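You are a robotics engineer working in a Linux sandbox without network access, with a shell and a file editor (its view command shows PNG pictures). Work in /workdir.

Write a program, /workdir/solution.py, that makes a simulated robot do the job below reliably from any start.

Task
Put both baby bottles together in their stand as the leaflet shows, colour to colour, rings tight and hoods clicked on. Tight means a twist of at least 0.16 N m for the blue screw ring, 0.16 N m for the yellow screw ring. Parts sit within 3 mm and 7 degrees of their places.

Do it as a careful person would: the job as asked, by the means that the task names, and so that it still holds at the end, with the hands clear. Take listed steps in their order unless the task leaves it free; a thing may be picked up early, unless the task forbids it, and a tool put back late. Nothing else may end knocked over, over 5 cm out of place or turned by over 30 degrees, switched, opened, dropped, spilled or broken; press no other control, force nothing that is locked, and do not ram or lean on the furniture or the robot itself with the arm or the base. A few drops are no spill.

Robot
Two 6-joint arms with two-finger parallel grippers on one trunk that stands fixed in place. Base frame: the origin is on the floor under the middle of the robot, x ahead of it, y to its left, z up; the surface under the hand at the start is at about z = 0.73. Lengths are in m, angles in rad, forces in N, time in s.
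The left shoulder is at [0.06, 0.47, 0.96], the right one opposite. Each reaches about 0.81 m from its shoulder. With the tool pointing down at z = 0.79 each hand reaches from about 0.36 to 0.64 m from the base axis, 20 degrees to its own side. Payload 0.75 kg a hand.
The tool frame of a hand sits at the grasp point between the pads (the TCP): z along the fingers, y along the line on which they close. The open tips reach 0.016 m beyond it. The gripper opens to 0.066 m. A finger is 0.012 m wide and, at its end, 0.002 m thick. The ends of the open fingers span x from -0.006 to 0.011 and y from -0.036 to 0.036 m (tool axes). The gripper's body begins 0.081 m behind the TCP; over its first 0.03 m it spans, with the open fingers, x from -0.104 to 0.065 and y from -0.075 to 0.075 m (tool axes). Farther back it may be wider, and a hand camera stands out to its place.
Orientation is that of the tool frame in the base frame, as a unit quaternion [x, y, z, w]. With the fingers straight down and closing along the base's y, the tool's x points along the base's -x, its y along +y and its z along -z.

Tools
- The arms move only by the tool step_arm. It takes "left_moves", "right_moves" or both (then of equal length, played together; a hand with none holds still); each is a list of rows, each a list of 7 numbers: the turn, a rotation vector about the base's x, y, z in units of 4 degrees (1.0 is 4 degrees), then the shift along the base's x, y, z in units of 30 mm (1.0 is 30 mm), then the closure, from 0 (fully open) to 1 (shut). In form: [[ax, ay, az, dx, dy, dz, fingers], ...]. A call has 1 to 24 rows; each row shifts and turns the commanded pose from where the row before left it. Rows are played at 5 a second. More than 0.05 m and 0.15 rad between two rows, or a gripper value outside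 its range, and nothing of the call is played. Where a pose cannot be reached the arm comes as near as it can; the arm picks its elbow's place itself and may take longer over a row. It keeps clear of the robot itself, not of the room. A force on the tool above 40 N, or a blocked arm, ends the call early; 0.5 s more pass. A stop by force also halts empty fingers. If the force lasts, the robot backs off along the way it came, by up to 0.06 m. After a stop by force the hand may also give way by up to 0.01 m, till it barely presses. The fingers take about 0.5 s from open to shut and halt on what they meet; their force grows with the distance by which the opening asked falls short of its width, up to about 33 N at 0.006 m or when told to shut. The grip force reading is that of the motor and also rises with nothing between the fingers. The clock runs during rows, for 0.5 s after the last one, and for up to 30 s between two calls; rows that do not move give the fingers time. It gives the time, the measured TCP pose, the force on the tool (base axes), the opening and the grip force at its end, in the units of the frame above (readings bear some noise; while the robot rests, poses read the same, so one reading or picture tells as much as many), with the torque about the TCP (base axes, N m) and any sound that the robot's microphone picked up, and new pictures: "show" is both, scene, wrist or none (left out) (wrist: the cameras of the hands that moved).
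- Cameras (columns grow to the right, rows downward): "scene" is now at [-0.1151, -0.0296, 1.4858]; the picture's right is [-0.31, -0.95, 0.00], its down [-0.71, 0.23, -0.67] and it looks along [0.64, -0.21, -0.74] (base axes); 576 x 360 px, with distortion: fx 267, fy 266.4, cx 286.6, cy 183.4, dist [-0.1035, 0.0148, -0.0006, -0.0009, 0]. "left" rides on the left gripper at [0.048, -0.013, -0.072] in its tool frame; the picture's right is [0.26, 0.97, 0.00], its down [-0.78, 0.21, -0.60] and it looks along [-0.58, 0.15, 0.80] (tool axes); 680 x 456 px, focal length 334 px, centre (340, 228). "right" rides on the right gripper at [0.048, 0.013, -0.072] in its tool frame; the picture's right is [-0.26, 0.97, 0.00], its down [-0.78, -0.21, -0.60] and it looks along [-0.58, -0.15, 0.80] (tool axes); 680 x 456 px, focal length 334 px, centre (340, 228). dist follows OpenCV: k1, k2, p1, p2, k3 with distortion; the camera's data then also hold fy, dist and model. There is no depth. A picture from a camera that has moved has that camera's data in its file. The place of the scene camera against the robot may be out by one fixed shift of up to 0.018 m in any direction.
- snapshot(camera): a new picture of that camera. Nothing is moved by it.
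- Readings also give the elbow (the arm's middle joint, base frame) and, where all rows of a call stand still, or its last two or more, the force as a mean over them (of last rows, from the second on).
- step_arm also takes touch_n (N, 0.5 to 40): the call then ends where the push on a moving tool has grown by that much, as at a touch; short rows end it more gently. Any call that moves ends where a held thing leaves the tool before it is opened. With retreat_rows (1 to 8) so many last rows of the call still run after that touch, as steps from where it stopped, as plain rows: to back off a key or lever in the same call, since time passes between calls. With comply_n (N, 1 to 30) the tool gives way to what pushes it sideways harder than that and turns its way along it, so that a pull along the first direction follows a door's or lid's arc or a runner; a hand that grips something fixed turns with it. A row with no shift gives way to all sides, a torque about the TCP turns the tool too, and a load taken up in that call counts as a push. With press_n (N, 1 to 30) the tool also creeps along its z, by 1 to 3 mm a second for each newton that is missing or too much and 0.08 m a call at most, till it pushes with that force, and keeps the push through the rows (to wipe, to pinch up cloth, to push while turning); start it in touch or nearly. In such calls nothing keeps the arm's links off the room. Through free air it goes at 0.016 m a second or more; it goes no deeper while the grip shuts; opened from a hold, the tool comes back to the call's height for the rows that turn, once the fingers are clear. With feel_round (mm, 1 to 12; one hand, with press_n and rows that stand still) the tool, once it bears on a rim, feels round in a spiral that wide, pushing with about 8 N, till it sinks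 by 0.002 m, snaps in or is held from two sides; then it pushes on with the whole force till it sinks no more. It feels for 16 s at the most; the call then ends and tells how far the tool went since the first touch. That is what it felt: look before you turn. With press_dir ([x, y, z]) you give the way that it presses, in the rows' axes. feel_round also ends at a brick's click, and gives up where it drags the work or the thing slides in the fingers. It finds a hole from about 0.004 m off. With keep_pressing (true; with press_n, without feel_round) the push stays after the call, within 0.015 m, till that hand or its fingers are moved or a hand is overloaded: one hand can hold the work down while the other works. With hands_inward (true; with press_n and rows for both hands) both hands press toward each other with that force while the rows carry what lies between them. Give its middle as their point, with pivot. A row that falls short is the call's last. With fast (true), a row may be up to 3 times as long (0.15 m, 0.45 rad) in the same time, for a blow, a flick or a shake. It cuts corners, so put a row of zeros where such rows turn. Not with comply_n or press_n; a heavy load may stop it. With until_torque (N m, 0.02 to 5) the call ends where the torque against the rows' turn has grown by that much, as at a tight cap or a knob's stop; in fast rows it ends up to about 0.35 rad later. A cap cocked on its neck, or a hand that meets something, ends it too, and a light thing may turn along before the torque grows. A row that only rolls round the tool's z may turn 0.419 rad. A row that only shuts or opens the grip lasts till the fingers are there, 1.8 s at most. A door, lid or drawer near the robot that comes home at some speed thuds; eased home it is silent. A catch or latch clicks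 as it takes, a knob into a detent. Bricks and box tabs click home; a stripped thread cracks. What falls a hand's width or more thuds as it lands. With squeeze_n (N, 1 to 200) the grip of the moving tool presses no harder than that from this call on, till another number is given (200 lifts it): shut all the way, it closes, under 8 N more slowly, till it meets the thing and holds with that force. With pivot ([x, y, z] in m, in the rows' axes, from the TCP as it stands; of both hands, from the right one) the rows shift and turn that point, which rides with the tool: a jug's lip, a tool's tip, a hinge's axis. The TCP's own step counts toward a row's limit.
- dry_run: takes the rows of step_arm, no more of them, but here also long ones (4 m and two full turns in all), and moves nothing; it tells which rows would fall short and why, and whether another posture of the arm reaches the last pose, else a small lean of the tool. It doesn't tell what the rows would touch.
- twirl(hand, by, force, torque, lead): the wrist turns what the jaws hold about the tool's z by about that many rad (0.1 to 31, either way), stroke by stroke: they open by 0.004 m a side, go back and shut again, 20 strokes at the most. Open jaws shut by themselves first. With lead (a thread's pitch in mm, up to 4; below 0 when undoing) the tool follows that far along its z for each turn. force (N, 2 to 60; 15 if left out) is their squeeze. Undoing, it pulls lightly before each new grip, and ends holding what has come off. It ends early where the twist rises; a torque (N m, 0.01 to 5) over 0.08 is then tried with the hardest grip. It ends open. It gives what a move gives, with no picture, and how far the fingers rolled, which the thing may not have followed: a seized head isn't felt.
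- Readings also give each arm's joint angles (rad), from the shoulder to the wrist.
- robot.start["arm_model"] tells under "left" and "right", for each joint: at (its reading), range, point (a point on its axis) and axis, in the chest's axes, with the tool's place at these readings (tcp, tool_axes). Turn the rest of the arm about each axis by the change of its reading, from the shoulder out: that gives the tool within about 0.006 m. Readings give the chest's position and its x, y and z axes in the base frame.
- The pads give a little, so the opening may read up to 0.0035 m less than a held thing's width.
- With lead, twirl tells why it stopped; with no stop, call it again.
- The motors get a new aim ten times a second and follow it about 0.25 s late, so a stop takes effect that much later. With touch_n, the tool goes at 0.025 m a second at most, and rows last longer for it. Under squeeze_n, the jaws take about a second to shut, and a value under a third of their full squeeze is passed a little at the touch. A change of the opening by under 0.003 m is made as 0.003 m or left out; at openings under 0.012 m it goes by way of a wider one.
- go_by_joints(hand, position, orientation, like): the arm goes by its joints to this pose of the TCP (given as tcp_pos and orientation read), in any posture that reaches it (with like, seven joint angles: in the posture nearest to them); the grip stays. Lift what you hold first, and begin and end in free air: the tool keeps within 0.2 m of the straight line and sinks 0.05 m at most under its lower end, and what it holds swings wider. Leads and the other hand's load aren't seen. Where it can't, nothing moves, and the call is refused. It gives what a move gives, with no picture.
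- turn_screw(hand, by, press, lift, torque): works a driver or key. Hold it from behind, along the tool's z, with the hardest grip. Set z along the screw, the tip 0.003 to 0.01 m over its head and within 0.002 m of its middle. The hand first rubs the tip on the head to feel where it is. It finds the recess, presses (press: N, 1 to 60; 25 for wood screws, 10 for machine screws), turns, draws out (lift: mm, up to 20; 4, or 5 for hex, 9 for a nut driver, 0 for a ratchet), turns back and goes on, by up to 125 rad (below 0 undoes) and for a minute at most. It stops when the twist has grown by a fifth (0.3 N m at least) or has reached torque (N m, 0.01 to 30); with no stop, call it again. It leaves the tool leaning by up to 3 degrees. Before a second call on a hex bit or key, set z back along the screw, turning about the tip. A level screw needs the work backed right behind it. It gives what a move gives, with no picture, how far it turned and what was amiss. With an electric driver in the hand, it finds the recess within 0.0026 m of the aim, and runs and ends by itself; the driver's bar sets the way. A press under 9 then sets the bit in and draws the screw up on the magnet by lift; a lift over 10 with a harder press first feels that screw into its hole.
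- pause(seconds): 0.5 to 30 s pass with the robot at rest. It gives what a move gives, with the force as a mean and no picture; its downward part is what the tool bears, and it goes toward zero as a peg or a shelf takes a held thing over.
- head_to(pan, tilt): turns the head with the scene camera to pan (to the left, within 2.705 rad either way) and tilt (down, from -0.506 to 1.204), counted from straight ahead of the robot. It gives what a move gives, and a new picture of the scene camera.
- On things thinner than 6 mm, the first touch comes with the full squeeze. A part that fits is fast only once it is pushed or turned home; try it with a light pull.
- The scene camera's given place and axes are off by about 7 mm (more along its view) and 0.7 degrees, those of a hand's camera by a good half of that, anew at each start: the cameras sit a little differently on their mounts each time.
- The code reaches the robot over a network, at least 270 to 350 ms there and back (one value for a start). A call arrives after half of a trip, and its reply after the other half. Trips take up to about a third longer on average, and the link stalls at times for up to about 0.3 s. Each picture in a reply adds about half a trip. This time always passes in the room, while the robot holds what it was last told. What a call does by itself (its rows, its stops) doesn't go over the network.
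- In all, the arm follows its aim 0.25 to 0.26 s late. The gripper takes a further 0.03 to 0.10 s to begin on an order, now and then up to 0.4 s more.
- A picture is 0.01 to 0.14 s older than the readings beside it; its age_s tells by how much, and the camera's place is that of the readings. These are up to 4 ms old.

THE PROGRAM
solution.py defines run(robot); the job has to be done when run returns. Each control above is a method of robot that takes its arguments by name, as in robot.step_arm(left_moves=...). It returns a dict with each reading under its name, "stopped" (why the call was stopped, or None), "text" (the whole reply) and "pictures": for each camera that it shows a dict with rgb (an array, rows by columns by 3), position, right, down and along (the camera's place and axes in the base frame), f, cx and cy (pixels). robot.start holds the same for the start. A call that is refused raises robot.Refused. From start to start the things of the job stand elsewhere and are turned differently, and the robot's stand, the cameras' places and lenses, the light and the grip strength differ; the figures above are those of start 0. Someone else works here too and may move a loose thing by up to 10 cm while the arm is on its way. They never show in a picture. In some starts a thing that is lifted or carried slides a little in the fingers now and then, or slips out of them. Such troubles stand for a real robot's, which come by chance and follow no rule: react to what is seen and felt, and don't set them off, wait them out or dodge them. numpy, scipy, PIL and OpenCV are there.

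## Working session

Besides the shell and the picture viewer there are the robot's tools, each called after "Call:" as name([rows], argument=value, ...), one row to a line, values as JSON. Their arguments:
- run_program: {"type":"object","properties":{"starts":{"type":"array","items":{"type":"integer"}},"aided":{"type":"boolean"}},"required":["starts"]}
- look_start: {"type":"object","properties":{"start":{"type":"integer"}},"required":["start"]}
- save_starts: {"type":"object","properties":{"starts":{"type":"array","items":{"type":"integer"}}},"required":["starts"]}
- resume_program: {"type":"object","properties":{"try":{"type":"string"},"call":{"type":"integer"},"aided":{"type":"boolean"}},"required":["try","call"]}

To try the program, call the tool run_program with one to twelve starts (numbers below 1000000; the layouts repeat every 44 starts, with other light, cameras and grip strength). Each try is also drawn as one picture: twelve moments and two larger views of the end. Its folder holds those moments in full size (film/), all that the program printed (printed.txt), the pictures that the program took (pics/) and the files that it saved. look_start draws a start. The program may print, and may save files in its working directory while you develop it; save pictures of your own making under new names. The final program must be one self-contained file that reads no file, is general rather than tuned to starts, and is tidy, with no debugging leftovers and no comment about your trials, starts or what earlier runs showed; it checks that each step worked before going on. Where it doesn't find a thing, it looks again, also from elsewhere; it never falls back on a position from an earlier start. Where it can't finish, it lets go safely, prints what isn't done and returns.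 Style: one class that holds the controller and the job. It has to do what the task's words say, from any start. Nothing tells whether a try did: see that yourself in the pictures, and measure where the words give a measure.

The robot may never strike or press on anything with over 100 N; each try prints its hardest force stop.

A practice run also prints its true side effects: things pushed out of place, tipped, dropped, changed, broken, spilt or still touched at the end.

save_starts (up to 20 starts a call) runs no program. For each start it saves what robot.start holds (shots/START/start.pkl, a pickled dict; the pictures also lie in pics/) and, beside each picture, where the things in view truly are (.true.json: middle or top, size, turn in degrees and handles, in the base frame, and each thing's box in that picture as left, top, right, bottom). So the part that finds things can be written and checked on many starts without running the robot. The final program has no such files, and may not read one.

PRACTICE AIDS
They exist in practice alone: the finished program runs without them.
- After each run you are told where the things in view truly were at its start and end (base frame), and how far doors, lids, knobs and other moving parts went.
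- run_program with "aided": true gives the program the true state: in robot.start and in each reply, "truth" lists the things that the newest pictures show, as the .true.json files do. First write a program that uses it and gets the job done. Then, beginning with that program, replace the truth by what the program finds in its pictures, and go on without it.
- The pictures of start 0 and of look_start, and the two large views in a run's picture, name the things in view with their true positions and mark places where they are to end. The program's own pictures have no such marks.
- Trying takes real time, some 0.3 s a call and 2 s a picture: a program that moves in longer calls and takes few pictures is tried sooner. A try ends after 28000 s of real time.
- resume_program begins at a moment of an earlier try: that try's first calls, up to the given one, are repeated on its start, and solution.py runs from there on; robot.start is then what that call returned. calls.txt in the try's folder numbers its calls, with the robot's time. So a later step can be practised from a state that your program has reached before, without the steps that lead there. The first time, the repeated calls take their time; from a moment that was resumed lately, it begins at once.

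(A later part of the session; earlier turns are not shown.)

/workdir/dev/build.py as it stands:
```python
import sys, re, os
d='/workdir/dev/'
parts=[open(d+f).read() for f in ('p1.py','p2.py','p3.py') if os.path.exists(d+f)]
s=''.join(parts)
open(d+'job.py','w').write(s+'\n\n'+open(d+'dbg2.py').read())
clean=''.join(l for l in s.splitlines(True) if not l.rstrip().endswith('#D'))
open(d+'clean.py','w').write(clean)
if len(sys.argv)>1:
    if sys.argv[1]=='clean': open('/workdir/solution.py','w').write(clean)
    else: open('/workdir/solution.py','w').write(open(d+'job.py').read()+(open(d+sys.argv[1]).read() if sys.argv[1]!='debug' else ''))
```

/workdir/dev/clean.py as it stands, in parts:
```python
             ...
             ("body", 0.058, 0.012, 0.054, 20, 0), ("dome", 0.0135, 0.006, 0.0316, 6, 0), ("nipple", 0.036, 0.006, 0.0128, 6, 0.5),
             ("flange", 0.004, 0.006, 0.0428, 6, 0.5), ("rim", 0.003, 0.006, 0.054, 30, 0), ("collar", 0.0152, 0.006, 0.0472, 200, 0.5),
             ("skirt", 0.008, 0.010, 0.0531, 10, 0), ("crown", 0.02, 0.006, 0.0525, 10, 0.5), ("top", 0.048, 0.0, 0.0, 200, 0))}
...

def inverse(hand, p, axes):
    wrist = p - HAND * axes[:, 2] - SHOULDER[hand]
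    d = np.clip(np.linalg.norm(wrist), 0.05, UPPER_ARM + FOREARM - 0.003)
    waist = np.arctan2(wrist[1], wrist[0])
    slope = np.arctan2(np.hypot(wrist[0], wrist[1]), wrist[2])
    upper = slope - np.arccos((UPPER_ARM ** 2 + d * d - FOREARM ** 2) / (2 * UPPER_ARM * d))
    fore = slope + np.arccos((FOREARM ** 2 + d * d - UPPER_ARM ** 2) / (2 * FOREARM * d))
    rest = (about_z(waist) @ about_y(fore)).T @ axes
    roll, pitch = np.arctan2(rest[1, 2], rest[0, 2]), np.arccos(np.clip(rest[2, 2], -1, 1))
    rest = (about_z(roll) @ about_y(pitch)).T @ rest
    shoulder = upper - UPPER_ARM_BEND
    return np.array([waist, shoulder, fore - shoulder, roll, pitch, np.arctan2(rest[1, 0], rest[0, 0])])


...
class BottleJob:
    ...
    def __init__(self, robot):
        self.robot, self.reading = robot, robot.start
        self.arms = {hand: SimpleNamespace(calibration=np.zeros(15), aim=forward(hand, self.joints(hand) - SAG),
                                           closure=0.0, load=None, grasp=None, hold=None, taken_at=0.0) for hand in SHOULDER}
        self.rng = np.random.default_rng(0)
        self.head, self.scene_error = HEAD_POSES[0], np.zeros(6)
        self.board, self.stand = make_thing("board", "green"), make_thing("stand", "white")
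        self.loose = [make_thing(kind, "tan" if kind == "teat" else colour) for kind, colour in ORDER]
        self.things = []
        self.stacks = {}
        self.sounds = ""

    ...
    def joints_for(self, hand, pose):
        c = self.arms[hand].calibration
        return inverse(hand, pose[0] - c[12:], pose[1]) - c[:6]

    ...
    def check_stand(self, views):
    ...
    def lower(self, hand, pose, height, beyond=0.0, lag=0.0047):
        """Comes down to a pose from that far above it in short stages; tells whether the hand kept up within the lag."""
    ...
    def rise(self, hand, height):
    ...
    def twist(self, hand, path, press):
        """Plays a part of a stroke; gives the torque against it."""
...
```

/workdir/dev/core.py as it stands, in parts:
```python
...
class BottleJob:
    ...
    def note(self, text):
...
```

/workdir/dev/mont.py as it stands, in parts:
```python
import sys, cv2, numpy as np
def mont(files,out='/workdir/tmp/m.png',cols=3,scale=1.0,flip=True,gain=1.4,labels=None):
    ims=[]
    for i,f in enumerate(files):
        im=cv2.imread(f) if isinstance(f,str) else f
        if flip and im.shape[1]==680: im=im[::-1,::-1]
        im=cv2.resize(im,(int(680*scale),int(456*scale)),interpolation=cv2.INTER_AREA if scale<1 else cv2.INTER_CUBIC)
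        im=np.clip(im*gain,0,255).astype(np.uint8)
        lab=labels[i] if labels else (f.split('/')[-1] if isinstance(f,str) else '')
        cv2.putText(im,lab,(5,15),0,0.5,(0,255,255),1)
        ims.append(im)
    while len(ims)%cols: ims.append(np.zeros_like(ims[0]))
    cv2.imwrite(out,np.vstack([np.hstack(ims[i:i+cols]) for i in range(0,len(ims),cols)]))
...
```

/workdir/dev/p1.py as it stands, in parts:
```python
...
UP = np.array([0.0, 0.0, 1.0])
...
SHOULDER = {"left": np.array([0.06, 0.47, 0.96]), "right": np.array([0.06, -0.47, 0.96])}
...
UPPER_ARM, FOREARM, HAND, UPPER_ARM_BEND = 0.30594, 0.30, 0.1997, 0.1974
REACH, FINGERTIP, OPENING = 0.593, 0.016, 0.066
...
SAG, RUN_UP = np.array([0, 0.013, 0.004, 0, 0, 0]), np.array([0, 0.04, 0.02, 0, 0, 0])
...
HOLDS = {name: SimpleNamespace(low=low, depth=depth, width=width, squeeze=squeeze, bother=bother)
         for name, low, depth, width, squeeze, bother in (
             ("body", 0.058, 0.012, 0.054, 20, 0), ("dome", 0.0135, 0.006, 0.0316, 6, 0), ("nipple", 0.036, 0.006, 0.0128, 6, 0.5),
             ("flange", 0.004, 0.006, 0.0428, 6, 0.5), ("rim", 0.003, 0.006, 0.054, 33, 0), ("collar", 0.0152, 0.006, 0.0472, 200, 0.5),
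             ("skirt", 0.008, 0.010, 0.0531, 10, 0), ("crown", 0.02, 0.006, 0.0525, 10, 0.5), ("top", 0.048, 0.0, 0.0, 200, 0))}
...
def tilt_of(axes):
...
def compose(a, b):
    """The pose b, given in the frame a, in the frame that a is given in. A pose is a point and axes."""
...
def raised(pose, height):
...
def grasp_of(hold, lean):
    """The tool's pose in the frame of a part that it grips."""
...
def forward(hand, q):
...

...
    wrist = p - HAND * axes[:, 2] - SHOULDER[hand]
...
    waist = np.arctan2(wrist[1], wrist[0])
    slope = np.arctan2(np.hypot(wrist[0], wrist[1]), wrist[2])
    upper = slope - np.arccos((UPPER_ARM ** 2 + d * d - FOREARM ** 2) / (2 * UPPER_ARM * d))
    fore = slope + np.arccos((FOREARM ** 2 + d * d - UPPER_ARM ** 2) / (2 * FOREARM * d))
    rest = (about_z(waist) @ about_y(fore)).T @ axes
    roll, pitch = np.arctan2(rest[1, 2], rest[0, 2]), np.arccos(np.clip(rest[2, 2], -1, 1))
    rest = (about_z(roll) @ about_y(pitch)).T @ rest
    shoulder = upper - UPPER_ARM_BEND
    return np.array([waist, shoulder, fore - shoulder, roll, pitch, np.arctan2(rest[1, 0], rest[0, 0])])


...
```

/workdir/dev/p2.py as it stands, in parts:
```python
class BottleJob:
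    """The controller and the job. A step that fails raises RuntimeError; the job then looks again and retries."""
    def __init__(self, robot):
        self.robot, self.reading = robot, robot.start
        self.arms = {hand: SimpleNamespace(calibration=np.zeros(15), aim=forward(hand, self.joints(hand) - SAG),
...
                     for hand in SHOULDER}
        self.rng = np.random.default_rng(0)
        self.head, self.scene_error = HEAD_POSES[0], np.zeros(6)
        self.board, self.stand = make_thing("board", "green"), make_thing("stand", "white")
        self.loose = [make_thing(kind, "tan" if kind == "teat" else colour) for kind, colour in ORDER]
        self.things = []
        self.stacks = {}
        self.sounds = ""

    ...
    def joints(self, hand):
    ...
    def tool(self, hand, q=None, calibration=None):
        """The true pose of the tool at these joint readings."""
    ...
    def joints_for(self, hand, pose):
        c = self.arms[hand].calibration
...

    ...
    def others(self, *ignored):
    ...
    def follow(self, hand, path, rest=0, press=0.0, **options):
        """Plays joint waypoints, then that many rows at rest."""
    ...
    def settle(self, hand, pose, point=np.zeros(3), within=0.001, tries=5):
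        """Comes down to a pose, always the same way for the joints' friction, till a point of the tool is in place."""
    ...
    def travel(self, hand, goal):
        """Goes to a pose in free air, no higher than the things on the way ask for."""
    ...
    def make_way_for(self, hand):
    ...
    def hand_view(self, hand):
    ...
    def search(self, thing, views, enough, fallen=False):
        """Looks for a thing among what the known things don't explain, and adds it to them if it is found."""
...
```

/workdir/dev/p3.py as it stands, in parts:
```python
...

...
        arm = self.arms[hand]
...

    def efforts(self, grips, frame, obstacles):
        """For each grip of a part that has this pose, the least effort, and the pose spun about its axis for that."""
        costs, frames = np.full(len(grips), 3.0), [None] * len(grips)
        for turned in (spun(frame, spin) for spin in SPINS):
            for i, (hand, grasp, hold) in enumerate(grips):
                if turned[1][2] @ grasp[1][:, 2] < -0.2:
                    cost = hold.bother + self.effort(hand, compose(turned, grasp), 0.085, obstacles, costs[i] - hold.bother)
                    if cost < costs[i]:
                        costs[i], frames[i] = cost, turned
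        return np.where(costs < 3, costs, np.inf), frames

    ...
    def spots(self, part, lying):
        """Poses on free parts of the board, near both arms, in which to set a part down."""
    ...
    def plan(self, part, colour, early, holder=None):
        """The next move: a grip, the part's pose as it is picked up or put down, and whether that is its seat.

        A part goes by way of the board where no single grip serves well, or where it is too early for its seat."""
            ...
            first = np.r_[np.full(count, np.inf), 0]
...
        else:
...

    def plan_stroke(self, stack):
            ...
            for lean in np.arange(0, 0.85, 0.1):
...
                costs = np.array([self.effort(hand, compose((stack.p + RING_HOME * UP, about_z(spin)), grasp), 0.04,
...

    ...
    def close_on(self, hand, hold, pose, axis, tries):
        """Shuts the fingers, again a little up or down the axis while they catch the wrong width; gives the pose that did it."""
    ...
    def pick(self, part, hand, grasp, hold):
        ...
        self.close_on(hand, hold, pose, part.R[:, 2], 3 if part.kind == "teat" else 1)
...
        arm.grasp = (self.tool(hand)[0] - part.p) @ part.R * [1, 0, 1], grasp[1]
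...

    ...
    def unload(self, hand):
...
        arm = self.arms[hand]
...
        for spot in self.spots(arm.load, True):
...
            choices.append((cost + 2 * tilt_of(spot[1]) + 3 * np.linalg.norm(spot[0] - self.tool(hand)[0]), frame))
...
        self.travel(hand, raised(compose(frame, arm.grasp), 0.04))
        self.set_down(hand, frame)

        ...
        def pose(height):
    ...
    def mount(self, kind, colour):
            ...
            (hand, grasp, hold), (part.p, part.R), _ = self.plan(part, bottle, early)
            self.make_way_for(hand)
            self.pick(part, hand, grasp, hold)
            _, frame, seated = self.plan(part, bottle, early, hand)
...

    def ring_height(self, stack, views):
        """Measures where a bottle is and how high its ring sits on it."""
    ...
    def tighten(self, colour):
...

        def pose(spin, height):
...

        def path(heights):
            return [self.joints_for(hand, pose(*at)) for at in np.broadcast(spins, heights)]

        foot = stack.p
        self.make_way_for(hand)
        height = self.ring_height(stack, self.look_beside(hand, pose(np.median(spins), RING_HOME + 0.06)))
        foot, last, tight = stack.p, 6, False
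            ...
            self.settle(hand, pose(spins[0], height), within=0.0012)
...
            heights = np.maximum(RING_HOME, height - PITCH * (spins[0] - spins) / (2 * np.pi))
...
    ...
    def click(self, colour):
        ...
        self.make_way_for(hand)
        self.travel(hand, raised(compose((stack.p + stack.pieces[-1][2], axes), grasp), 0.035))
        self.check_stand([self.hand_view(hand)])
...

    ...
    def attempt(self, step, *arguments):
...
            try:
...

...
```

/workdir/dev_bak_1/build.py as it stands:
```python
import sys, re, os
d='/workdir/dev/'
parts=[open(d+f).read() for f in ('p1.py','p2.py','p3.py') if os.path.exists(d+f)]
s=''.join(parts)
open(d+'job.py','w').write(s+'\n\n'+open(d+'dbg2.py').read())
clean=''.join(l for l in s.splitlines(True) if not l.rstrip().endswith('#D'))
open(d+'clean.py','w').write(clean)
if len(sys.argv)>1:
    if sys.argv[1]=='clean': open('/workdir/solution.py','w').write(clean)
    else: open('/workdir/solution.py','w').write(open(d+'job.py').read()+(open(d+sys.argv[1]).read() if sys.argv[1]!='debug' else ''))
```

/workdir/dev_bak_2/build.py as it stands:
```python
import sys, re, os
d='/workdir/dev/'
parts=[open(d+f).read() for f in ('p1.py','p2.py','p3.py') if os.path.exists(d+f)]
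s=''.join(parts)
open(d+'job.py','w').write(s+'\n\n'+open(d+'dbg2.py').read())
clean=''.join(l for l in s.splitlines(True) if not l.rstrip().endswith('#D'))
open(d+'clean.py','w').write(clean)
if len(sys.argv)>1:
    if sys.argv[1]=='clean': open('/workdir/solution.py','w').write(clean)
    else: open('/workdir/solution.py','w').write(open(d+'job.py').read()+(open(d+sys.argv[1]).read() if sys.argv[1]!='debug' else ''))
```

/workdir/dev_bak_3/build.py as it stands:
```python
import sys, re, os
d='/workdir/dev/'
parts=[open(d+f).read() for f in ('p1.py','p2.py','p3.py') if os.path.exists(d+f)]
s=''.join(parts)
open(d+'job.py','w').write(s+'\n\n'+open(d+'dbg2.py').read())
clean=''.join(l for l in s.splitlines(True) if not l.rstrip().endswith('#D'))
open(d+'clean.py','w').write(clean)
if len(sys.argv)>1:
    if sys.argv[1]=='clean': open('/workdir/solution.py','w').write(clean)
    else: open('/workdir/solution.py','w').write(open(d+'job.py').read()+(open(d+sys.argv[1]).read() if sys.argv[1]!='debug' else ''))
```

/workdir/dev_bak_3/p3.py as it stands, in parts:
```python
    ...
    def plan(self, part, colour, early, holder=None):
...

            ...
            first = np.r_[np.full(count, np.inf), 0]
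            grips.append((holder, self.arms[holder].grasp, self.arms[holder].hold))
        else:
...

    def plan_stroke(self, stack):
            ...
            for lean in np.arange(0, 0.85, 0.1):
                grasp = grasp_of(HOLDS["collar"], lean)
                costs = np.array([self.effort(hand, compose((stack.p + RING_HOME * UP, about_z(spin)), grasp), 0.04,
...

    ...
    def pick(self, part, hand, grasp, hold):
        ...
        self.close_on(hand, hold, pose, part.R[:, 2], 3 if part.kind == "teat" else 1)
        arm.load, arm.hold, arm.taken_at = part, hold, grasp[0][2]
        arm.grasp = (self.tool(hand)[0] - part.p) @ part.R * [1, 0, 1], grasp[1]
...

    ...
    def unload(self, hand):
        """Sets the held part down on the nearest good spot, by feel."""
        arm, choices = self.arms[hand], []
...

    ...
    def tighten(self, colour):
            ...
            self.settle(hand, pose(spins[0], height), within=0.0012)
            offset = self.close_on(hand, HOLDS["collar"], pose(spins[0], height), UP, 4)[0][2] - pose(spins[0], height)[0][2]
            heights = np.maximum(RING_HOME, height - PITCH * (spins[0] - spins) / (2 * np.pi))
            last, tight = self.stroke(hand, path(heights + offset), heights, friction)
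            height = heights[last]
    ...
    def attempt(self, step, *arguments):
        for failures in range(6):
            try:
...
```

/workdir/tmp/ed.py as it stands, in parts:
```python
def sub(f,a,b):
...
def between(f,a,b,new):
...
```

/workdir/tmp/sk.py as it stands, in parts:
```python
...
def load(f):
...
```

```bash
cd /workdir; cp -r dev dev_bak_3; cat > tmp/e1.py <<'E'
import sys; sys.path.insert(0,'/workdir/tmp')
from ed import *
sub(p1,'''def inverse(hand, p, axes):
    wrist = p - HAND * axes[:, 2] - SHOULDER[hand]
    d = np.clip(np.linalg.norm(wrist), 0.05, UPPER_ARM + FOREARM - 0.003)''','''def inverse(hand, p, axes, reach=UPPER_ARM + FOREARM - 1e-4):
    wrist = p - HAND * axes[:, 2] - SHOULDER[hand]
    d = np.clip(np.linalg.norm(wrist), 0.05, reach)''')
sub(p2,"return inverse(hand, pose[0] - c[12:], pose[1]) - c[:6]","return inverse(hand, pose[0] - c[12:], pose[1], REACH + 0.006) - c[:6]")
sub(p2,"closure=0.0, load=None, grasp=None, hold=None, taken_at=0.0) for hand in SHOULDER}",
 "closure=0.0, load=None, grasp=None, hold=None, taken_at=0.0, origin=None)\n                     for hand in SHOULDER}")
sub(p3,"grips.append((holder, self.arms[holder].grasp, self.arms[holder].hold))","grips.append(self.held_grip(holder))")
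sub(p3,'''    def efforts(self, grips, frame, obstacles):''','''    def held_grip(self, hand):
        """The grip that a hand has; fingers that came lower than planned are no reason to reject a place."""
        arm = self.arms[hand]
        return hand, raised(arm.grasp, max(0, arm.taken_at - arm.grasp[0][2])), arm.hold

    def efforts(self, grips, frame, obstacles):''')
between(p3,'''        """Sets the held part down on the nearest good spot, by feel."""''','''        self.travel(hand, raised(compose(frame, arm.grasp), 0.04))''','''        """Sets the held part down by feel, on the nearest good spot or else where it came from."""
        arm = self.arms[hand]
        choices = [(99, arm.origin)]
        for spot in self.spots(arm.load, True):
            (cost,), (frame,) = self.efforts([self.held_grip(hand)], spot, self.others(arm.load))
            choices.append((cost + 2 * tilt_of(spot[1]) + 3 * np.linalg.norm(spot[0] - self.tool(hand)[0]), frame))
        frame = min(choices, key=lambda choice: choice[0])[1]
''')
sub(p3,"arm.load, arm.hold, arm.taken_at = part, hold, grasp[0][2]","arm.load, arm.hold, arm.taken_at, arm.origin = part, hold, grasp[0][2], (part.p, part.R)")
sub(p3,'''grasp = grasp_of(HOLDS["collar"], lean)''','''grasp = grasp_of(HOLDS["rim"], lean)''')
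sub(p3,'''            offset = self.close_on(hand, HOLDS["collar"], pose(spins[0], height), UP, 4)[0][2] - pose(spins[0], height)[0][2]
''','''            self.close_on(hand, HOLDS["rim"], pose(spins[0], height), UP, 1)
''')
sub(p3,"path(heights + offset)","path(heights)")
sub(p3,'''        foot = stack.p
        height = self.ring_height(''','''        foot = stack.p
        self.make_way_for(hand)
        height = self.ring_height(''')
sub(p3,'''        self.travel(hand, raised(compose((stack.p + stack.pieces[-1][2], axes), grasp), 0.035))''','''        self.make_way_for(hand)
        self.travel(hand, raised(compose((stack.p + stack.pieces[-1][2], axes), grasp), 0.035))''')
sub(p3,"for failures in range(6):","for failures in range(8):")
sub(p1,'("rim", 0.003, 0.006, 0.054, 30, 0)','("rim", 0.003, 0.006, 0.054, 33, 0)')
E
cat tmp/ed.py; python3 tmp/e1.py; grep -n "def unload" -A14 dev/p3.py; grep -n "def tighten" -A42 dev/p3.py
```

```text
def sub(f,a,b):
    s=open(f).read(); assert s.count(a)==1,(f,a,s.count(a)); open(f,'w').write(s.replace(a,b))
def between(f,a,b,new):
    s=open(f).read(); assert s.count(a)==1,(f,a,s.count(a)); i=s.index(a); j=s.index(b,i); open(f,'w').write(s[:i]+new+s[j:])
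p1,p2,p3='/workdir/dev/p1.py','/workdir/dev/p2.py','/workdir/dev/p3.py'
292:    def unload(self, hand):
293-        """Sets the held part down by feel, on the nearest good spot or else where it came from."""
294-        arm = self.arms[hand]
295-        choices = [(99, arm.origin)]
296-        for spot in self.spots(arm.load, True):
297-            (cost,), (frame,) = self.efforts([self.held_grip(hand)], spot, self.others(arm.load))
298-            choices.append((cost + 2 * tilt_of(spot[1]) + 3 * np.linalg.norm(spot[0] - self.tool(hand)[0]), frame))
299-        frame = min(choices, key=lambda choice: choice[0])[1]
300-        self.travel(hand, raised(compose(frame, arm.grasp), 0.04))
301-        self.set_down(hand, frame)
302-
303-    def deliver(self, hand, colour, axes):
304-        """Lines the held part up over its seat, by eye, and lets it go once it has sunk into it.
305-
306-        Where it meets the rim it is lifted and tried again, a little along the camera's sight, which is judged least well."""
439:    def tighten(self, colour):
440-        """Screws a ring down stroke by stroke, always about the same axis, so that the stand doesn't wander."""
441-        self.review()
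442-        stack = self.stacks[colour]
443-        hand, grasp, spins = self.plan_stroke(stack)
444-        self.note(f"   stroke {hand} lean {np.pi - tilt_of(grasp[1]):.2f} spins {spins[0]:.2f} {spins[-1]:.2f}")  #D
445-
446-        def pose(spin, height):
447-            return compose((foot + height * UP, about_z(spin)), grasp)
448-
449-        def path(heights):
450-            return [self.joints_for(hand, pose(*at)) for at in np.broadcast(spins, heights)]
451-
452-        foot = stack.p
453-        self.make_way_for(hand)
454-        height = self.ring_height(stack, self.look_beside(hand, pose(np.median(spins), RING_HOME + 0.06)))
455-        foot, last, tight = stack.p, 6, False
456-        self.travel(hand, pose(spins[0], height + 0.05))
457-        self.settle(hand, pose(spins[0], height + 0.026), within=0.004)
458-        friction = np.mean([self.twist(hand, path(height + 0.026)[i:i + 2], 0.0) for i in (1, 3, 5)])
459-        for _ in range(int(10 * np.pi / np.ptp(spins))):
460-            self.follow(hand, path(height + 0.026)[last::-1])
461-            self.check_stand([self.hand_view(hand)])
462-            self.note(f"   height {height * 1000:.1f} off {np.round((stack.p - foot) * 1000, 1)} {self.true_ring(colour)}")  #D
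463-            if np.linalg.norm((stack.p - foot)[:2]) > 0.004:
464-                foot = stack.p
465-            self.settle(hand, pose(spins[0], height), within=0.0012)
466-            self.close_on(hand, HOLDS["rim"], pose(spins[0], height), UP, 1)
467-            heights = np.maximum(RING_HOME, height - PITCH * (spins[0] - spins) / (2 * np.pi))
468-            last, tight = self.stroke(hand, path(heights), heights, friction)
469-            height = heights[last]
470-            stack.pieces[-1] = (*stack.pieces[-1][:2], height * UP)
471-            self.grip(hand, 0.0)
472-            self.rise(hand, 0.055 if tight else 0.02)
473-            if tight:
474-                break
475-        if not tight or self.ring_height(stack, [self.hand_view(hand)]) > RING_HOME + 0.0042:
476-            raise RuntimeError(f"the {colour} ring isn't tight")
477-
478-    def click(self, colour):
479-        """Presses on a hood's top with the shut fingers till it is heard to snap."""
480-        self.review()
481-        stack = self.stacks[colour]
```

```bash
cd /workdir; cat > tmp/e1.py <<'E'
import sys; sys.path.insert(0,'/workdir/tmp')
from ed import *
between(p3,"        self.travel(hand, pose(spins[0], height + 0.05))\n        self.settle","            self.check_stand([self.hand_view(hand)])\n            self.note(f\"   height",'''        self.travel(hand, pose(spins[0], height + 0.06))
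        self.settle(hand, pose(spins[0], height + 0.035), within=0.004)
        friction = np.mean([self.twist(hand, path(height + 0.035)[i:i + 2], 0.0) for i in (1, 3, 5)])
        for _ in range(int(10 * np.pi / np.ptp(spins))):
            self.follow(hand, path(height + 0.035)[last::-1])
''')
sub(p3,'''            self.settle(hand, pose(spins[0], height), within=0.0012)
''','''            self.settle(hand, pose(spins[0], height + 0.013), within=0.0012)
            if not self.lower(hand, pose(spins[0], height), 0.013, lag=0.007):
                raise RuntimeError(f"the {hand} hand met something over the {colour} ring")
''')
sub(p3,"self.rise(hand, 0.055 if tight else 0.02)","self.rise(hand, 0.065 if tight else 0.03)")
E
python3 tmp/e1.py; cat > dev/r_x.py <<'E'
def run(robot):
    J = BottleJob(robot); J.__dict__.update(pickle.load(open('/workdir/runs/038_start38/dbg/cp_264.pkl', "rb"))); J.stop_at = J.resume_steps-1
    J.arms['right'].aim=forward('right',J.joints('right')-SAG); J.calls=288
    for a in J.arms.values(): a.origin=None
    J.rise('right',.06)
    try: J.run()
    except SystemExit: pass
E
python3 dev/build.py r_x.py
```

```text
(no output)
```

Call:
resume_program(try="038_start38", call=288, aided=true)

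```text
start 38: the program ran to its end; ended at 1025 s after 115 calls; force stops 0; side effects: none; picture: runs/042_start38/film.png
truly, at the start (base frame, m): blue baby bottle middle [0.57, 0.171, 0.796], turned 149.0 degrees; bottle teat middle [0.599, -0.067, 0.764], turned 82.0 degrees; yellow baby bottle middle [0.532, -0.236, 0.796], turned -15.0 degrees; bottle teat middle [0.413, -0.361, 0.76], turned 82.0 degrees; blue screw ring middle [0.362, -0.119, 0.75], turned 82.0 degrees; blue bottle hood middle [0.367, 0.15, 0.764], turned 88.0 degrees; yellow screw ring middle [0.448, 0.089, 0.75], turned 118.0 degrees; yellow bottle hood middle [0.53, -0.359, 0.761], turned 66.0 degrees; green draining board middle [0.47, -0.065, 0.735], turned -90.0 degrees; bottle stand middle [0.5, -0.065, 0.759], turned -90.0 degrees
truly, at the end (base frame, m): blue baby bottle middle [0.495, -0.012, 0.804], turned 69.0 degrees; bottle teat middle [0.496, -0.012, 0.878], turned 3.0 degrees; yellow baby bottle middle [0.485, -0.121, 0.804], turned -21.0 degrees; bottle teat middle [0.486, -0.122, 0.878], turned -178.0 degrees; blue screw ring middle [0.495, -0.012, 0.86], turned 88.0 degrees; blue bottle hood middle [0.367, 0.15, 0.764], turned 88.0 degrees; yellow screw ring middle [0.448, 0.089, 0.75], turned 118.0 degrees; yellow bottle hood middle [0.53, -0.359, 0.76], turned 66.0 degrees; bottle stand middle [0.49, -0.066, 0.759], turned -95.0 degrees; green draining board middle [0.47, -0.065, 0.735], turned -90.0 degrees; bottle leaflet middle [0.781, -0.099, 0.863], turned -103.0 degrees
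```

```bash
cd /workdir; grep -v "confirm\|guess\|settle\|stand 0" runs/042_start38/notes.txt | cut -c1-150
```

```text
== tighten the blue ring  call 289 t=758.7 cpu 0
   stroke left lean 0.60 spins -0.02 -1.64
   ring 0.80 height 107.0 -> 105.5 TRUE z 0.854 rel 290 bottle 137.0 [0.503, -0.011, 0.804] stand yaw -90.0
      turn 2 F [7.2, -11.4, -0.6] T [0.04, 0.03, 0.07] w 0.066 p [497.1 -12.3 893.3]
      turn 2 F [6.7, -10.4, -1.5] T [0.03, 0.06, 0.03] w 0.066 p [497.9 -10.6 893. ]
      turn 2 F [5.8, -6.2, -1.8] T [0.02, 0.01, 0.04] w 0.066 p [499.1  -9.1 893.1]
   height 105.5 off [ 0.6 -0.2 -0.5] TRUE z 0.854 rel 290 bottle 137.0 [0.503, -0.011, 0.804] stand yaw -90.0
      lower 2 miss [-0.3  0.9 -4.1] F [0.8, -0.8, 2.3] w 0.066
      lowered miss [ 0.   0.7 -2.3] F [2.4, -2.9, 2.2] w 0.066
      gripped 0.0531 29.2
      turn 16 F [-7.6, 4.8, 22.9] T [-0.29, 0.08, 0.18] w 0.0531 p [501.5  -6.  875.2]
   height 104.7 off [-1.  -0.  -0.2] TRUE z 0.854 rel 198 bottle 136.0 [0.502, -0.011, 0.804] stand yaw -90.0
      lower 2 miss [-0.5  1.3 -2.4] F [0.9, -2.1, 2.3] w 0.066
      lowered miss [0.3 0.4 1.2] F [3.1, -2.7, 2.6] w 0.066
      gripped 0.0531 29.2
      turn 16 F [-5.9, 2.7, 20.1] T [-0.13, -0.15, 0.15] w 0.0531 p [500.1  -4.1 863.4]
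   height 104.0 off [-2.4  0.  -0.2] TRUE z 0.853 rel 107 bottle 136.0 [0.5, -0.01, 0.804] stand yaw -90.0
      lower 2 miss [-0.8  0.2 -1.7] F [0.6, -2.2, 2.5] w 0.066
      lowered miss [-1.   0.3 -0.1] F [1.1, -0.6, 2.0] w 0.066
      gripped 0.0536 28.8
      turn 16 F [-7.4, 3.6, 22.7] T [-0.2, -0.04, 0.13] w 0.0534 p [499.5  -9.5 870.7]
   height 103.2 off [-1.7 -0.1 -0.3] TRUE z 0.852 rel 15 bottle 136.0 [0.501, -0.01, 0.804] stand yaw -90.0
      lower 2 miss [ 0.3  1.2 -3.2] F [1.1, -2.6, 2.4] w 0.066
      lowered miss [ 0.1  1.1 -1. ] F [1.3, -1.9, 1.9] w 0.066
      gripped 0.0537 28.9
      turn 16 F [-6.6, 3.7, 20.6] T [-0.07, -0.11, 0.11] w 0.053 p [499.9  -6.3 863.3]
   height 102.4 off [-1.9  0.4 -0.3] TRUE z 0.851 rel 288 bottle 136.0 [0.5, -0.009, 0.804] stand yaw -90.0
      lower 2 miss [-1.1  0.5 -2. ] F [-2.2, 3.1, 2.1] w 0.066
      lowered miss [-1.1  0.9 -1.3] F [2.4, -3.2, 2.0] w 0.066
      gripped 0.0535 28.5
      turn 16 F [-8.8, 4.3, 27.3] T [-0.23, -0.07, 0.16] w 0.0534 p [498.8  -8.3 869.9]
   height 101.6 off [-2.2  0.2 -0.4] TRUE z 0.851 rel 194 bottle 137.0 [0.5, -0.01, 0.804] stand yaw -90.0
      lower 2 miss [-1.3  3.2 -5. ] F [0.9, -1.0, 2.8] w 0.066
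      lowered miss [-1.   3.2 -4.1] F [-0.1, -0.5, 2.5] w 0.066
      gripped 0.0539 28.4
      turn 6 F [10.3, -10.9, 28.8] T [0.1, -0.09, 0.11] w 0.0534 p [496.4  -9.6 864.4]
      turn 3 F [11.4, -11.3, 28.6] T [0.02, -0.05, 0.12] w 0.0532 p [496.5  -8.1 863.5]
      turn 3 F [-3.0, 1.7, 24.6] T [-0.21, -0.29, 0.15] w 0.0531 p [495.   -4.5 863.2]
      turn 3 F [-6.0, 3.1, 25.6] T [-0.11, -0.23, 0.12] w 0.0532 p [497.   -4.7 862.8]
      turn 1 F [-9.0, 5.8, 26.4] T [-0.14, -0.1, 0.14] w 0.0532 p [497.6  -5.3 862.2]
   height 100.9 off [-3.3 -0.8 -0.3] TRUE z 0.85 rel 107 bottle 137.0 [0.499, -0.011, 0.804] stand yaw -90.0
      lower 2 miss [-0.8  1.5 -4.7] F [-0.4, 0.2, 1.8] w 0.066
      lowered miss [-1.   1.7 -4.7] F [1.5, -1.4, 1.8] w 0.066
      gripped 0.0534 29.0
      turn 4 F [0.6, 2.3, 30.2] T [0.2, -0.19, 0.0] w 0.0532 p [497.1 -11.5 867.6]
      turn 3 F [10.7, -12.6, 29.3] T [0.15, -0.03, 0.16] w 0.0531 p [497.1 -10.7 866.9]
      turn 3 F [13.8, -15.1, 28.2] T [-0.03, -0.06, 0.14] w 0.0531 p [497.3  -9.6 866.8]
      turn 3 F [-3.9, 2.5, 25.4] T [-0.28, -0.34, 0.18] w 0.0531 p [495.   -6.3 866.9]
      turn 3 F [-9.9, 6.3, 27.8] T [-0.11, -0.08, 0.14] w 0.0531 p [496.4  -7.4 865.9]
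   height 100.5 off [-5.4  1.2 -0.1] TRUE z 0.849 rel 15 bottle 138.0 [0.498, -0.009, 0.804] stand yaw -90.0
      lower 2 miss [-0.5  1.4 -2.5] F [1.8, -2.1, 2.1] w 0.066
      lowered miss [-0.3  0.7 -0.9] F [1.7, -2.1, 3.3] w 0.066
      gripped 0.0534 28.9
      turn 4 F [3.7, -0.6, 27.6] T [-0.11, -0.22, -0.09] w 0.0536 p [488.3 -10.4 862.4]
      turn 3 F [9.6, -11.6, 23.5] T [0.01, -0.12, 0.19] w 0.0519 p [486.7  -5.  853.3]
      turn 3 F [8.9, -8.8, 24.4] T [0.01, -0.17, 0.35] w 0.0519 p [489.3  -2.  853.2]
      turn 3 F [-4.3, 3.3, 23.5] T [-0.15, -0.35, 0.34] w 0.0519 p [489.6   2.5 852.9]
   ring 0.85 height 100.5 -> 101.3 TRUE z 0.849 rel 19 bottle 69.0 [0.495, -0.012, 0.804] stand yaw -95.0
== put the ring for the yellow socket in place  call 403 t=1024.7 cpu 6
```

```bash
cd /workdir; awk '/== tighten the blue/{f=1} /== put the ring for the yellow/{f=0} f' runs/038_start38/notes.txt | grep -v "confirm\|guess\|settle\|stand 0\|gripped" | tail -42 | cut -c1-150; cat > tmp/turns.py <<'E'
import sys,re,glob
for r in sys.argv[1:]:
    txt=open(r+'/notes.txt').read()
    for seg in re.split(r'\n(?===)',txt):
        if not seg.startswith('== tighten'): continue
        rel=[int(x) for x in re.findall(r'TRUE z \S+ rel (\d+)',seg)]
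        bot=[float(x) for x in re.findall(r'rel \d+ bottle (\S+)',seg)]
        tot=sum(((a-b+20)%360)-20 for a,b in zip(rel,rel[1:]))
        T=re.findall(r'T \[\S+, \S+, (\S+)\]',seg)
        print(r,seg[15:21],re.findall(r'stroke (.*)',seg)[-1],'turned',tot,'bottle',round((bot[-2]-bot[-1]+20)%360-20) if len(bot)>1 else '', 'T0',T[:3],'T',T[-6:])
E
python3 tmp/turns.py runs/037* runs/038* runs/042*
```

```text
   height 105.2 off [-1.1  0.7 -0.4] TRUE z 0.854 rel 202 bottle 151.0 [0.541, 0.001, 0.804] stand yaw -102.0
      turn 12 F [-6.2, 4.5, 19.7] T [-0.14, -0.44, 0.17] w 0.0461 p [539.1   5.3 888.3]
   height 104.7 off [-1.5 -0.1  0.2] TRUE z 0.853 rel 142 bottle 144.0 [0.541, 0.001, 0.804] stand yaw -102.0
      turn 12 F [-7.5, 4.7, 23.0] T [-0.11, -0.3, 0.2] w 0.0466 p [539.4   3.1 887.1]
   height 104.1 off [-1.3 -0.6  0.3] TRUE z 0.853 rel 79 bottle 143.0 [0.542, 0.0, 0.804] stand yaw -102.0
      turn 12 F [-6.1, 4.3, 22.5] T [-0.11, -0.3, 0.16] w 0.0467 p [539.5   3.4 886.8]
   height 103.6 off [-1.6 -1.8  0.2] TRUE z 0.852 rel 17 bottle 142.0 [0.541, -0.001, 0.804] stand yaw -103.0
      turn 12 F [-7.3, 5.8, 22.6] T [-0.14, -0.27, 0.18] w 0.0461 p [539.2   4.9 885.8]
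   height 103.1 off [ 0.2 -1.5 -0.3] TRUE z 0.852 rel 317 bottle 147.0 [0.543, -0.001, 0.804] stand yaw -103.0
      turn 12 F [-7.2, 4.1, 23.0] T [-0.15, -0.35, 0.16] w 0.0461 p [539.5   3.9 886.6]
   height 102.6 off [ 0.1 -1.8 -0.8] TRUE z 0.851 rel 256 bottle 143.0 [0.542, -0.001, 0.804] stand yaw -103.0
  !! the left hand's fingers didn't close on their part t=1093.1 calls=419
   stroke left lean 0.70 spins -0.35 -1.16
   ring 0.79 height 102.6 -> 102.3 TRUE z 0.851 rel 270 bottle 164.0 [0.566, -0.007, 0.804] stand yaw -109.0
      turn 2 F [9.5, -11.7, -0.7] T [0.07, 0.04, 0.11] w 0.0658 p [560.5  -8.6 888.6]
      turn 2 F [6.3, -6.7, -1.2] T [-0.03, -0.1, 0.07] w 0.0658 p [561.8  -7.2 889. ]
      turn 2 F [-10.3, 8.3, -0.1] T [-0.01, -0.04, 0.04] w 0.0658 p [563.   -5.8 902.6]
   height 102.3 off [ 0.3 -0.   0.1] TRUE z 0.851 rel 270 bottle 164.0 [0.567, -0.007, 0.804] stand yaw -109.0
      turn 10 F [-7.9, 5.0, 22.2] T [-0.3, -0.37, 0.19] w 0.0462 p [562.   -2.8 885.6]
   height 101.9 off [-0.6 -0.9 -0.1] TRUE z 0.851 rel 225 bottle 160.0 [0.566, -0.008, 0.804] stand yaw -109.0
      turn 10 F [-9.7, 5.9, 27.5] T [-0.22, -0.32, 0.15] w 0.0462 p [560.8  -1.4 885.1]
   height 101.6 off [-0.3 -0.   0. ] TRUE z 0.851 rel 179 bottle 159.0 [0.566, -0.007, 0.804] stand yaw -109.0
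      turn 4 F [7.8, -5.5, 31.2] T [-0.14, -0.38, -0.21] w 0.0463 p [560.8  -6.8 884.7]
      turn 3 F [14.4, -13.7, 34.0] T [0.22, -0.01, 0.14] w 0.0463 p [560.6  -5.  884.1]
      turn 3 F [-9.3, 6.3, 29.4] T [-0.18, -0.28, 0.2] w 0.0463 p [561.   -1.8 884.4]
   height 101.2 off [-1.3  0.3  0. ] TRUE z 0.85 rel 131 bottle 162.0 [0.565, -0.006, 0.804] stand yaw -109.0
      turn 4 F [4.9, -2.9, 32.2] T [-0.01, -0.48, -0.11] w 0.0464 p [560.7  -7.  883.8]
      turn 3 F [13.9, -13.5, 33.6] T [0.21, 0.02, 0.11] w 0.0463 p [561.2  -5.4 883.6]
      turn 3 F [-7.6, 5.7, 29.1] T [-0.36, -0.39, 0.2] w 0.0463 p [560.3  -2.4 883.9]
   height 100.8 off [-1.2  0.4 -0.2] TRUE z 0.85 rel 85 bottle 162.0 [0.565, -0.007, 0.804] stand yaw -109.0
      turn 4 F [11.0, -12.1, 30.2] T [0.04, -0.38, -0.24] w 0.0463 p [558.7  -7.5 883.7]
      turn 3 F [14.1, -12.8, 31.1] T [0.05, -0.13, 0.11] w 0.0463 p [559.8  -4.5 883.6]
      turn 3 F [-8.3, 5.0, 26.9] T [-0.29, -0.37, 0.14] w 0.0463 p [559.9  -1.1 883.9]
   height 100.5 off [-2.  -0.2 -0.2] TRUE z 0.849 rel 38 bottle 165.0 [0.564, -0.007, 0.804] stand yaw -109.0
      turn 4 F [14.9, -15.2, 33.3] T [0.09, 0.0, -0.04] w 0.046 p [559.8  -7.8 885.8]
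      turn 3 F [12.2, -11.2, 30.7] T [-0.01, -0.15, 0.09] w 0.0462 p [560.3  -5.2 883.4]
      turn 3 F [-9.1, 6.3, 27.4] T [-0.25, -0.25, 0.2] w 0.0462 p [560.1  -2.1 883.7]
   height 100.5 off [-1.2 -1.1 -0.1] TRUE z 0.849 rel 349 bottle 169.0 [0.565, -0.008, 0.804] stand yaw -109.0
      turn 4 F [11.5, -11.9, 30.1] T [-0.29, -0.23, -0.13] w 0.0463 p [559.8  -7.5 884.7]
      turn 3 F [14.2, -13.8, 32.3] T [0.14, -0.03, 0.37] w 0.0462 p [560.   -5.3 882.7]
      turn 3 F [-8.9, 6.3, 27.3] T [-0.31, -0.15, 0.4] w 0.0462 p [559.4  -2.5 883.5]
   ring 0.89 height 100.5 -> 101.6 TRUE z 0.849 rel 349 bottle 125.0 [0.564, -0.008, 0.804] stand yaw -111.0
runs/037_start0 blue r right lean 0.00 spins 2.50 -1.01 turned 861 bottle 48 T0 ['0.08', '0.1', '0.04'] T ['0.03', '0.13', '0.14', '0.18', '0.37', '0.38']
runs/037_start0 yellow right lean 0.00 spins 2.32 -1.19 turned 868 bottle 25 T0 ['0.06', '0.05', '0.06'] T ['0.14', '-0.03', '0.11', '0.22', '0.25', '0.38']
runs/037_start20 blue r right lean 0.10 spins 2.29 -0.41 turned 838 bottle 46 T0 ['0.07', '0.05', '0.04'] T ['-0.02', '0.06', '0.12', '0.13', '0.3', '0.32']
runs/037_start20 yellow right lean 0.00 spins 2.57 -0.94 turned 863 bottle 46 T0 ['0.04', '0.1', '0.09'] T ['-0.07', '0.13', '0.09', '0.16', '0.32', '0.33']
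runs/037_start41 blue r right lean 0.00 spins 2.56 -0.95 turned 859 bottle 25 T0 ['0.04', '0.08', '0.08'] T ['0.15', '-0.1', '0.13', '0.18', '0.26', '0.33']
runs/037_start41 yellow right lean 0.00 spins 2.40 -1.11 turned 860 bottle 36 T0 ['0.09', '0.05', '0.04'] T ['0.05', '0.03', '0.18', '0.13', '0.32', '0.29']
runs/037_start7 blue r left lean 0.20 spins 0.38 -2.05 turned 867 bottle 45 T0 ['0.06', '0.08', '0.08'] T ['0.16', '-0.06', '0.18', '0.23', '0.4', '0.43']
runs/037_start7 yellow right lean 0.00 spins 2.55 -0.96 turned 867 bottle 50 T0 ['0.02', '0.09', '0.08'] T ['0.07', '0.07', '0.07', '0.31', '0.38', '0.38']
runs/038_start21 blue r left lean 0.10 spins 0.38 -2.05 turned 720 bottle 12 T0 ['0.06', '0.06', '0.1'] T ['0.14', '0.11', '0.12', '-0.03', '0.34', '0.37']
runs/038_start27 blue r left lean 0.20 spins 0.39 -2.04 turned 867 bottle 27 T0 ['0.09', '0.11', '0.05'] T ['0.23', '0.2', '-0.06', '0.21', '0.42', '0.38']
runs/038_start27 yellow right lean 0.00 spins 2.55 -0.96 turned 864 bottle 31 T0 ['0.02', '0.06', '0.04'] T ['0.13', '-0.05', '0.12', '0.15', '0.22', '0.34']
runs/038_start34 blue r right lean 0.00 spins 2.50 -1.01 turned 869 bottle 47 T0 ['0.09', '0.05', '0.08'] T ['-0.03', '0.17', '0.2', '0.23', '0.37', '0.37']
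runs/038_start34 yellow right lean 0.00 spins 2.33 -1.18 turned 868 bottle 46 T0 ['0.1', '0.08', '0.08'] T ['-0.1', '0.16', '0.16', '0.24', '0.36', '0.41']
runs/038_start38 blue r left lean 0.70 spins -0.35 -1.16 turned 723 bottle 44 T0 ['0.09', '0.1', '0.06'] T ['-0.04', '0.09', '0.2', '-0.13', '0.37', '0.4']
runs/038_start38 yellow right lean 0.20 spins 1.73 -0.43 turned 733 bottle 36 T0 ['0.09', '0.07', '0.1'] T ['0.14', '0.14', '0.15', '0.06', '0.39', '0.38']
runs/038_start42 blue r left lean 0.00 spins 0.85 -2.66 turned 865 bottle 28 T0 ['0.07', '0.06', '0.04'] T ['0.11', '-0.08', '0.14', '0.21', '0.28', '0.4']
runs/038_start42 yellow right lean 0.00 spins 2.62 -0.89 turned 863 bottle 98 T0 ['0.1', '0.1', '0.05'] T ['0.17', '0.32', '0.3', '0.25', '0.3', '0.34']
runs/038_start9 blue r left lean 0.30 spins 0.04 -1.58 turned 861 bottle 46 T0 ['0.08', '0.07', '0.06'] T ['0.17', '-0.14', '0.2', '0.21', '0.33', '0.35']
runs/038_start9 yellow right lean 0.20 spins 1.69 -0.20 turned 725 bottle 30 T0 ['0.05', '0.05', '0.06'] T ['0.1', '0.07', '0.03', '0.21', '0.36', '0.31']
runs/042_start38 blue r left lean 0.60 spins -0.02 -1.64 turned 631 bottle 69 T0 ['0.07', '0.03', '0.04'] T ['0.18', '0.14', '-0.09', '0.19', '0.35', '0.34']
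```

```bash
cd /workdir; cat > tmp/turns2.py <<'E'
import sys,re,glob
for r in sys.argv[1:]:
    txt=open(r+'/notes.txt').read()
    for seg in re.split(r'\n(?===)',txt):
        if not seg.startswith('== tighten'): continue
        out=[];tot=0;prev=None;pb=None
        for l in seg.splitlines():
            m=re.search(r'TRUE z (\S+) rel (\d+) bottle (\S+)',l)
            if m:
                rel=int(m[2]); b=float(m[3])
                if prev is not None: tot+=((prev-rel+20)%360)-20
                db=0 if pb is None else (pb-b+20)%360-20
                if prev is None: out.append(f'rel0 {rel}')
                prev=rel;pb=b
                if tot>450: out.append(f'[{tot} z{m[1][3:]} b{db:.0f}]')
            m=re.search(r'turn (\d+) F \[\S+ \S+ (\S+)\] T \[\S+, \S+, (\S+)\]',l)
            if m and tot>450: out.append(f'{m[1]}:{m[3]}')
        print(r[5:],seg[15:19],' '.join(out))
E
python3 tmp/turns2.py runs/037* runs/038*
```

```text
037_start0 blue rel0 133 [595 z5 b2] 10:0.11 3:0.13 3:0.11 3:0.05 3:0.12 3:0.11 3:0.15 2:0.13 [793 z49 b4] 4:0.03 3:0.13 3:0.14 3:0.18 3:0.37 3:0.38 [861 z49 b48]
037_start0 yell rel0 338 [599 z5 b2] 19:0.11 3:0.12 3:0.14 3:0.11 2:0.14 [800 z49 b3] 4:-0.03 3:0.11 3:0.22 3:0.25 3:0.38 [868 z49 b25]
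037_start20 blue rel0 358 [458 z51 b2] 24:0.11 [612 z5 b1] 7:0.08 3:0.09 3:0.06 3:0.08 3:0.07 3:0.13 2:0.1 [766 z49 b6] 4:-0.02 3:0.06 3:0.12 3:0.13 3:0.3 3:0.32 [838 z49 b46]
037_start20 yell rel0 218 [597 z5 b2] 17:0.08 3:0.01 3:0.02 3:0.03 3:0.03 1:0.08 [795 z49 b2] 4:-0.07 3:0.13 3:0.09 3:0.16 3:0.32 3:0.33 [863 z49 b46]
037_start41 blue rel0 191 [598 z5 b1] 14:0.07 3:0.11 3:0.06 3:0.09 3:0.13 3:0.11 1:0.15 [794 z49 b2] 4:-0.1 3:0.13 3:0.18 3:0.26 3:0.33 [859 z49 b25]
037_start41 yell rel0 117 [601 z5 b0] 14:0.07 3:0.08 3:0.03 3:0.06 3:0.1 3:0.08 1:0.05 [799 z49 b2] 4:0.03 3:0.18 3:0.13 3:0.32 3:0.29 [860 z49 b36]
037_start7 blue rel0 189 [547 z5 b-4] 12:0.13 3:0.11 3:0.14 3:0.12 1:0.18 [684 z49 b-1] 4:-0.01 3:0.1 3:0.14 3:0.13 3:0.11 3:0.17 3:0.16 [820 z49 b2] 4:-0.06 3:0.18 3:0.23 3:0.4 3:0.43 [867 z49 b45]
037_start7 yell rel0 240 [597 z5 b2] 19:0.09 3:0.08 3:0.14 3:0.09 2:0.11 [795 z49 b6] 4:-0.08 3:0.16 3:0.17 3:0.24 3:0.37 [866 z49 b23] [866 z49 b0] 2:0.07 2:0.07 2:0.07 [866 z49 b0] 5:0.31 3:0.38 3:0.38 [867 z49 b50]
038_start21 blue rel0 355 [547 z5 b1] 16:0.14 3:0.11 3:0.12 [686 z49 b1] 4:-0.03 3:0.34 3:0.37 [720 z49 b12]
038_start27 blue rel0 315 [549 z5 b1] 4:-0.14 3:0.12 3:0.12 3:0.12 3:0.15 3:0.13 3:0.14 [689 z49 b0] 4:-0.07 3:0.11 3:0.14 3:0.13 3:0.15 3:0.23 3:0.2 [824 z49 b4] 4:-0.06 3:0.21 3:0.42 3:0.38 [867 z49 b27]
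038_start27 yell rel0 71 [601 z5 b1] 13:0.12 3:0.11 3:0.13 3:0.09 3:0.09 3:0.1 2:0.13 [799 z49 b3] 4:-0.05 3:0.12 3:0.15 3:0.22 3:0.34 [864 z49 b31]
038_start34 blue rel0 209 [598 z5 b2] 19:0.08 3:0.1 3:0.1 3:0.11 2:0.13 [798 z49 b2] 4:-0.03 3:0.17 3:0.2 3:0.23 3:0.37 3:0.37 [869 z49 b47]
038_start34 yell rel0 278 [598 z5 b2] 18:0.11 3:0.11 3:0.14 3:0.14 3:0.19 [798 z49 b2] 4:-0.1 3:0.16 3:0.16 3:0.24 3:0.36 3:0.41 [868 z49 b46]
038_start38 blue rel0 352 [456 z51 b4] [487 z51 b4] 10:0.15 [533 z51 b1] 4:-0.21 3:0.14 3:0.2 [581 z5 b-3] 4:-0.11 3:0.11 3:0.2 [627 z5 b0] 4:-0.24 3:0.11 3:0.14 [674 z49 b-3] 4:-0.04 3:0.09 3:0.2 [723 z49 b-4] 4:-0.13 3:0.37 3:0.4 [723 z49 b44]
038_start38 yell rel0 122 [488 z51 b2] 20:0.09 [610 z5 b0] 6:0.15 3:0.14 3:0.14 3:0.14 3:0.14 2:0.15 [733 z49 b1] 4:0.06 3:0.39 3:0.38 [733 z49 b36]
038_start42 blue rel0 35 [603 z5 b4] 10:0.14 3:0.11 3:0.09 3:0.06 3:0.09 3:0.12 3:0.12 2:0.11 [801 z49 b3] 4:-0.08 3:0.14 3:0.21 3:0.28 3:0.4 [865 z49 b28]
038_start42 yell rel0 101 [599 z5 b5] 16:0.05 3:0.11 3:0.09 3:0.08 3:0.13 2:0.11 [798 z49 b0] 4:-0.03 3:0.13 3:0.17 3:0.32 3:0.3 3:0.25 3:0.3 3:0.34 [863 z49 b98]
038_start9 blue rel0 292 [457 z51 b0] 16:0.2 [546 z5 b-5] 13:0.1 3:0.18 [636 z5 b-2] 4:-0.11 3:0.08 3:0.08 3:0.12 3:0.18 [727 z49 b-1] 4:-0.01 3:0.1 3:0.09 3:0.12 3:0.17 [817 z49 b0] 4:-0.14 3:0.2 3:0.21 3:0.33 3:0.35 [861 z49 b46]
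038_start9 yell rel0 53 [541 z5 b1] 18:0.1 [649 z5 b0] 6:0.07 3:0.03 3:0.21 3:0.36 3:0.31 [725 z49 b30]
```

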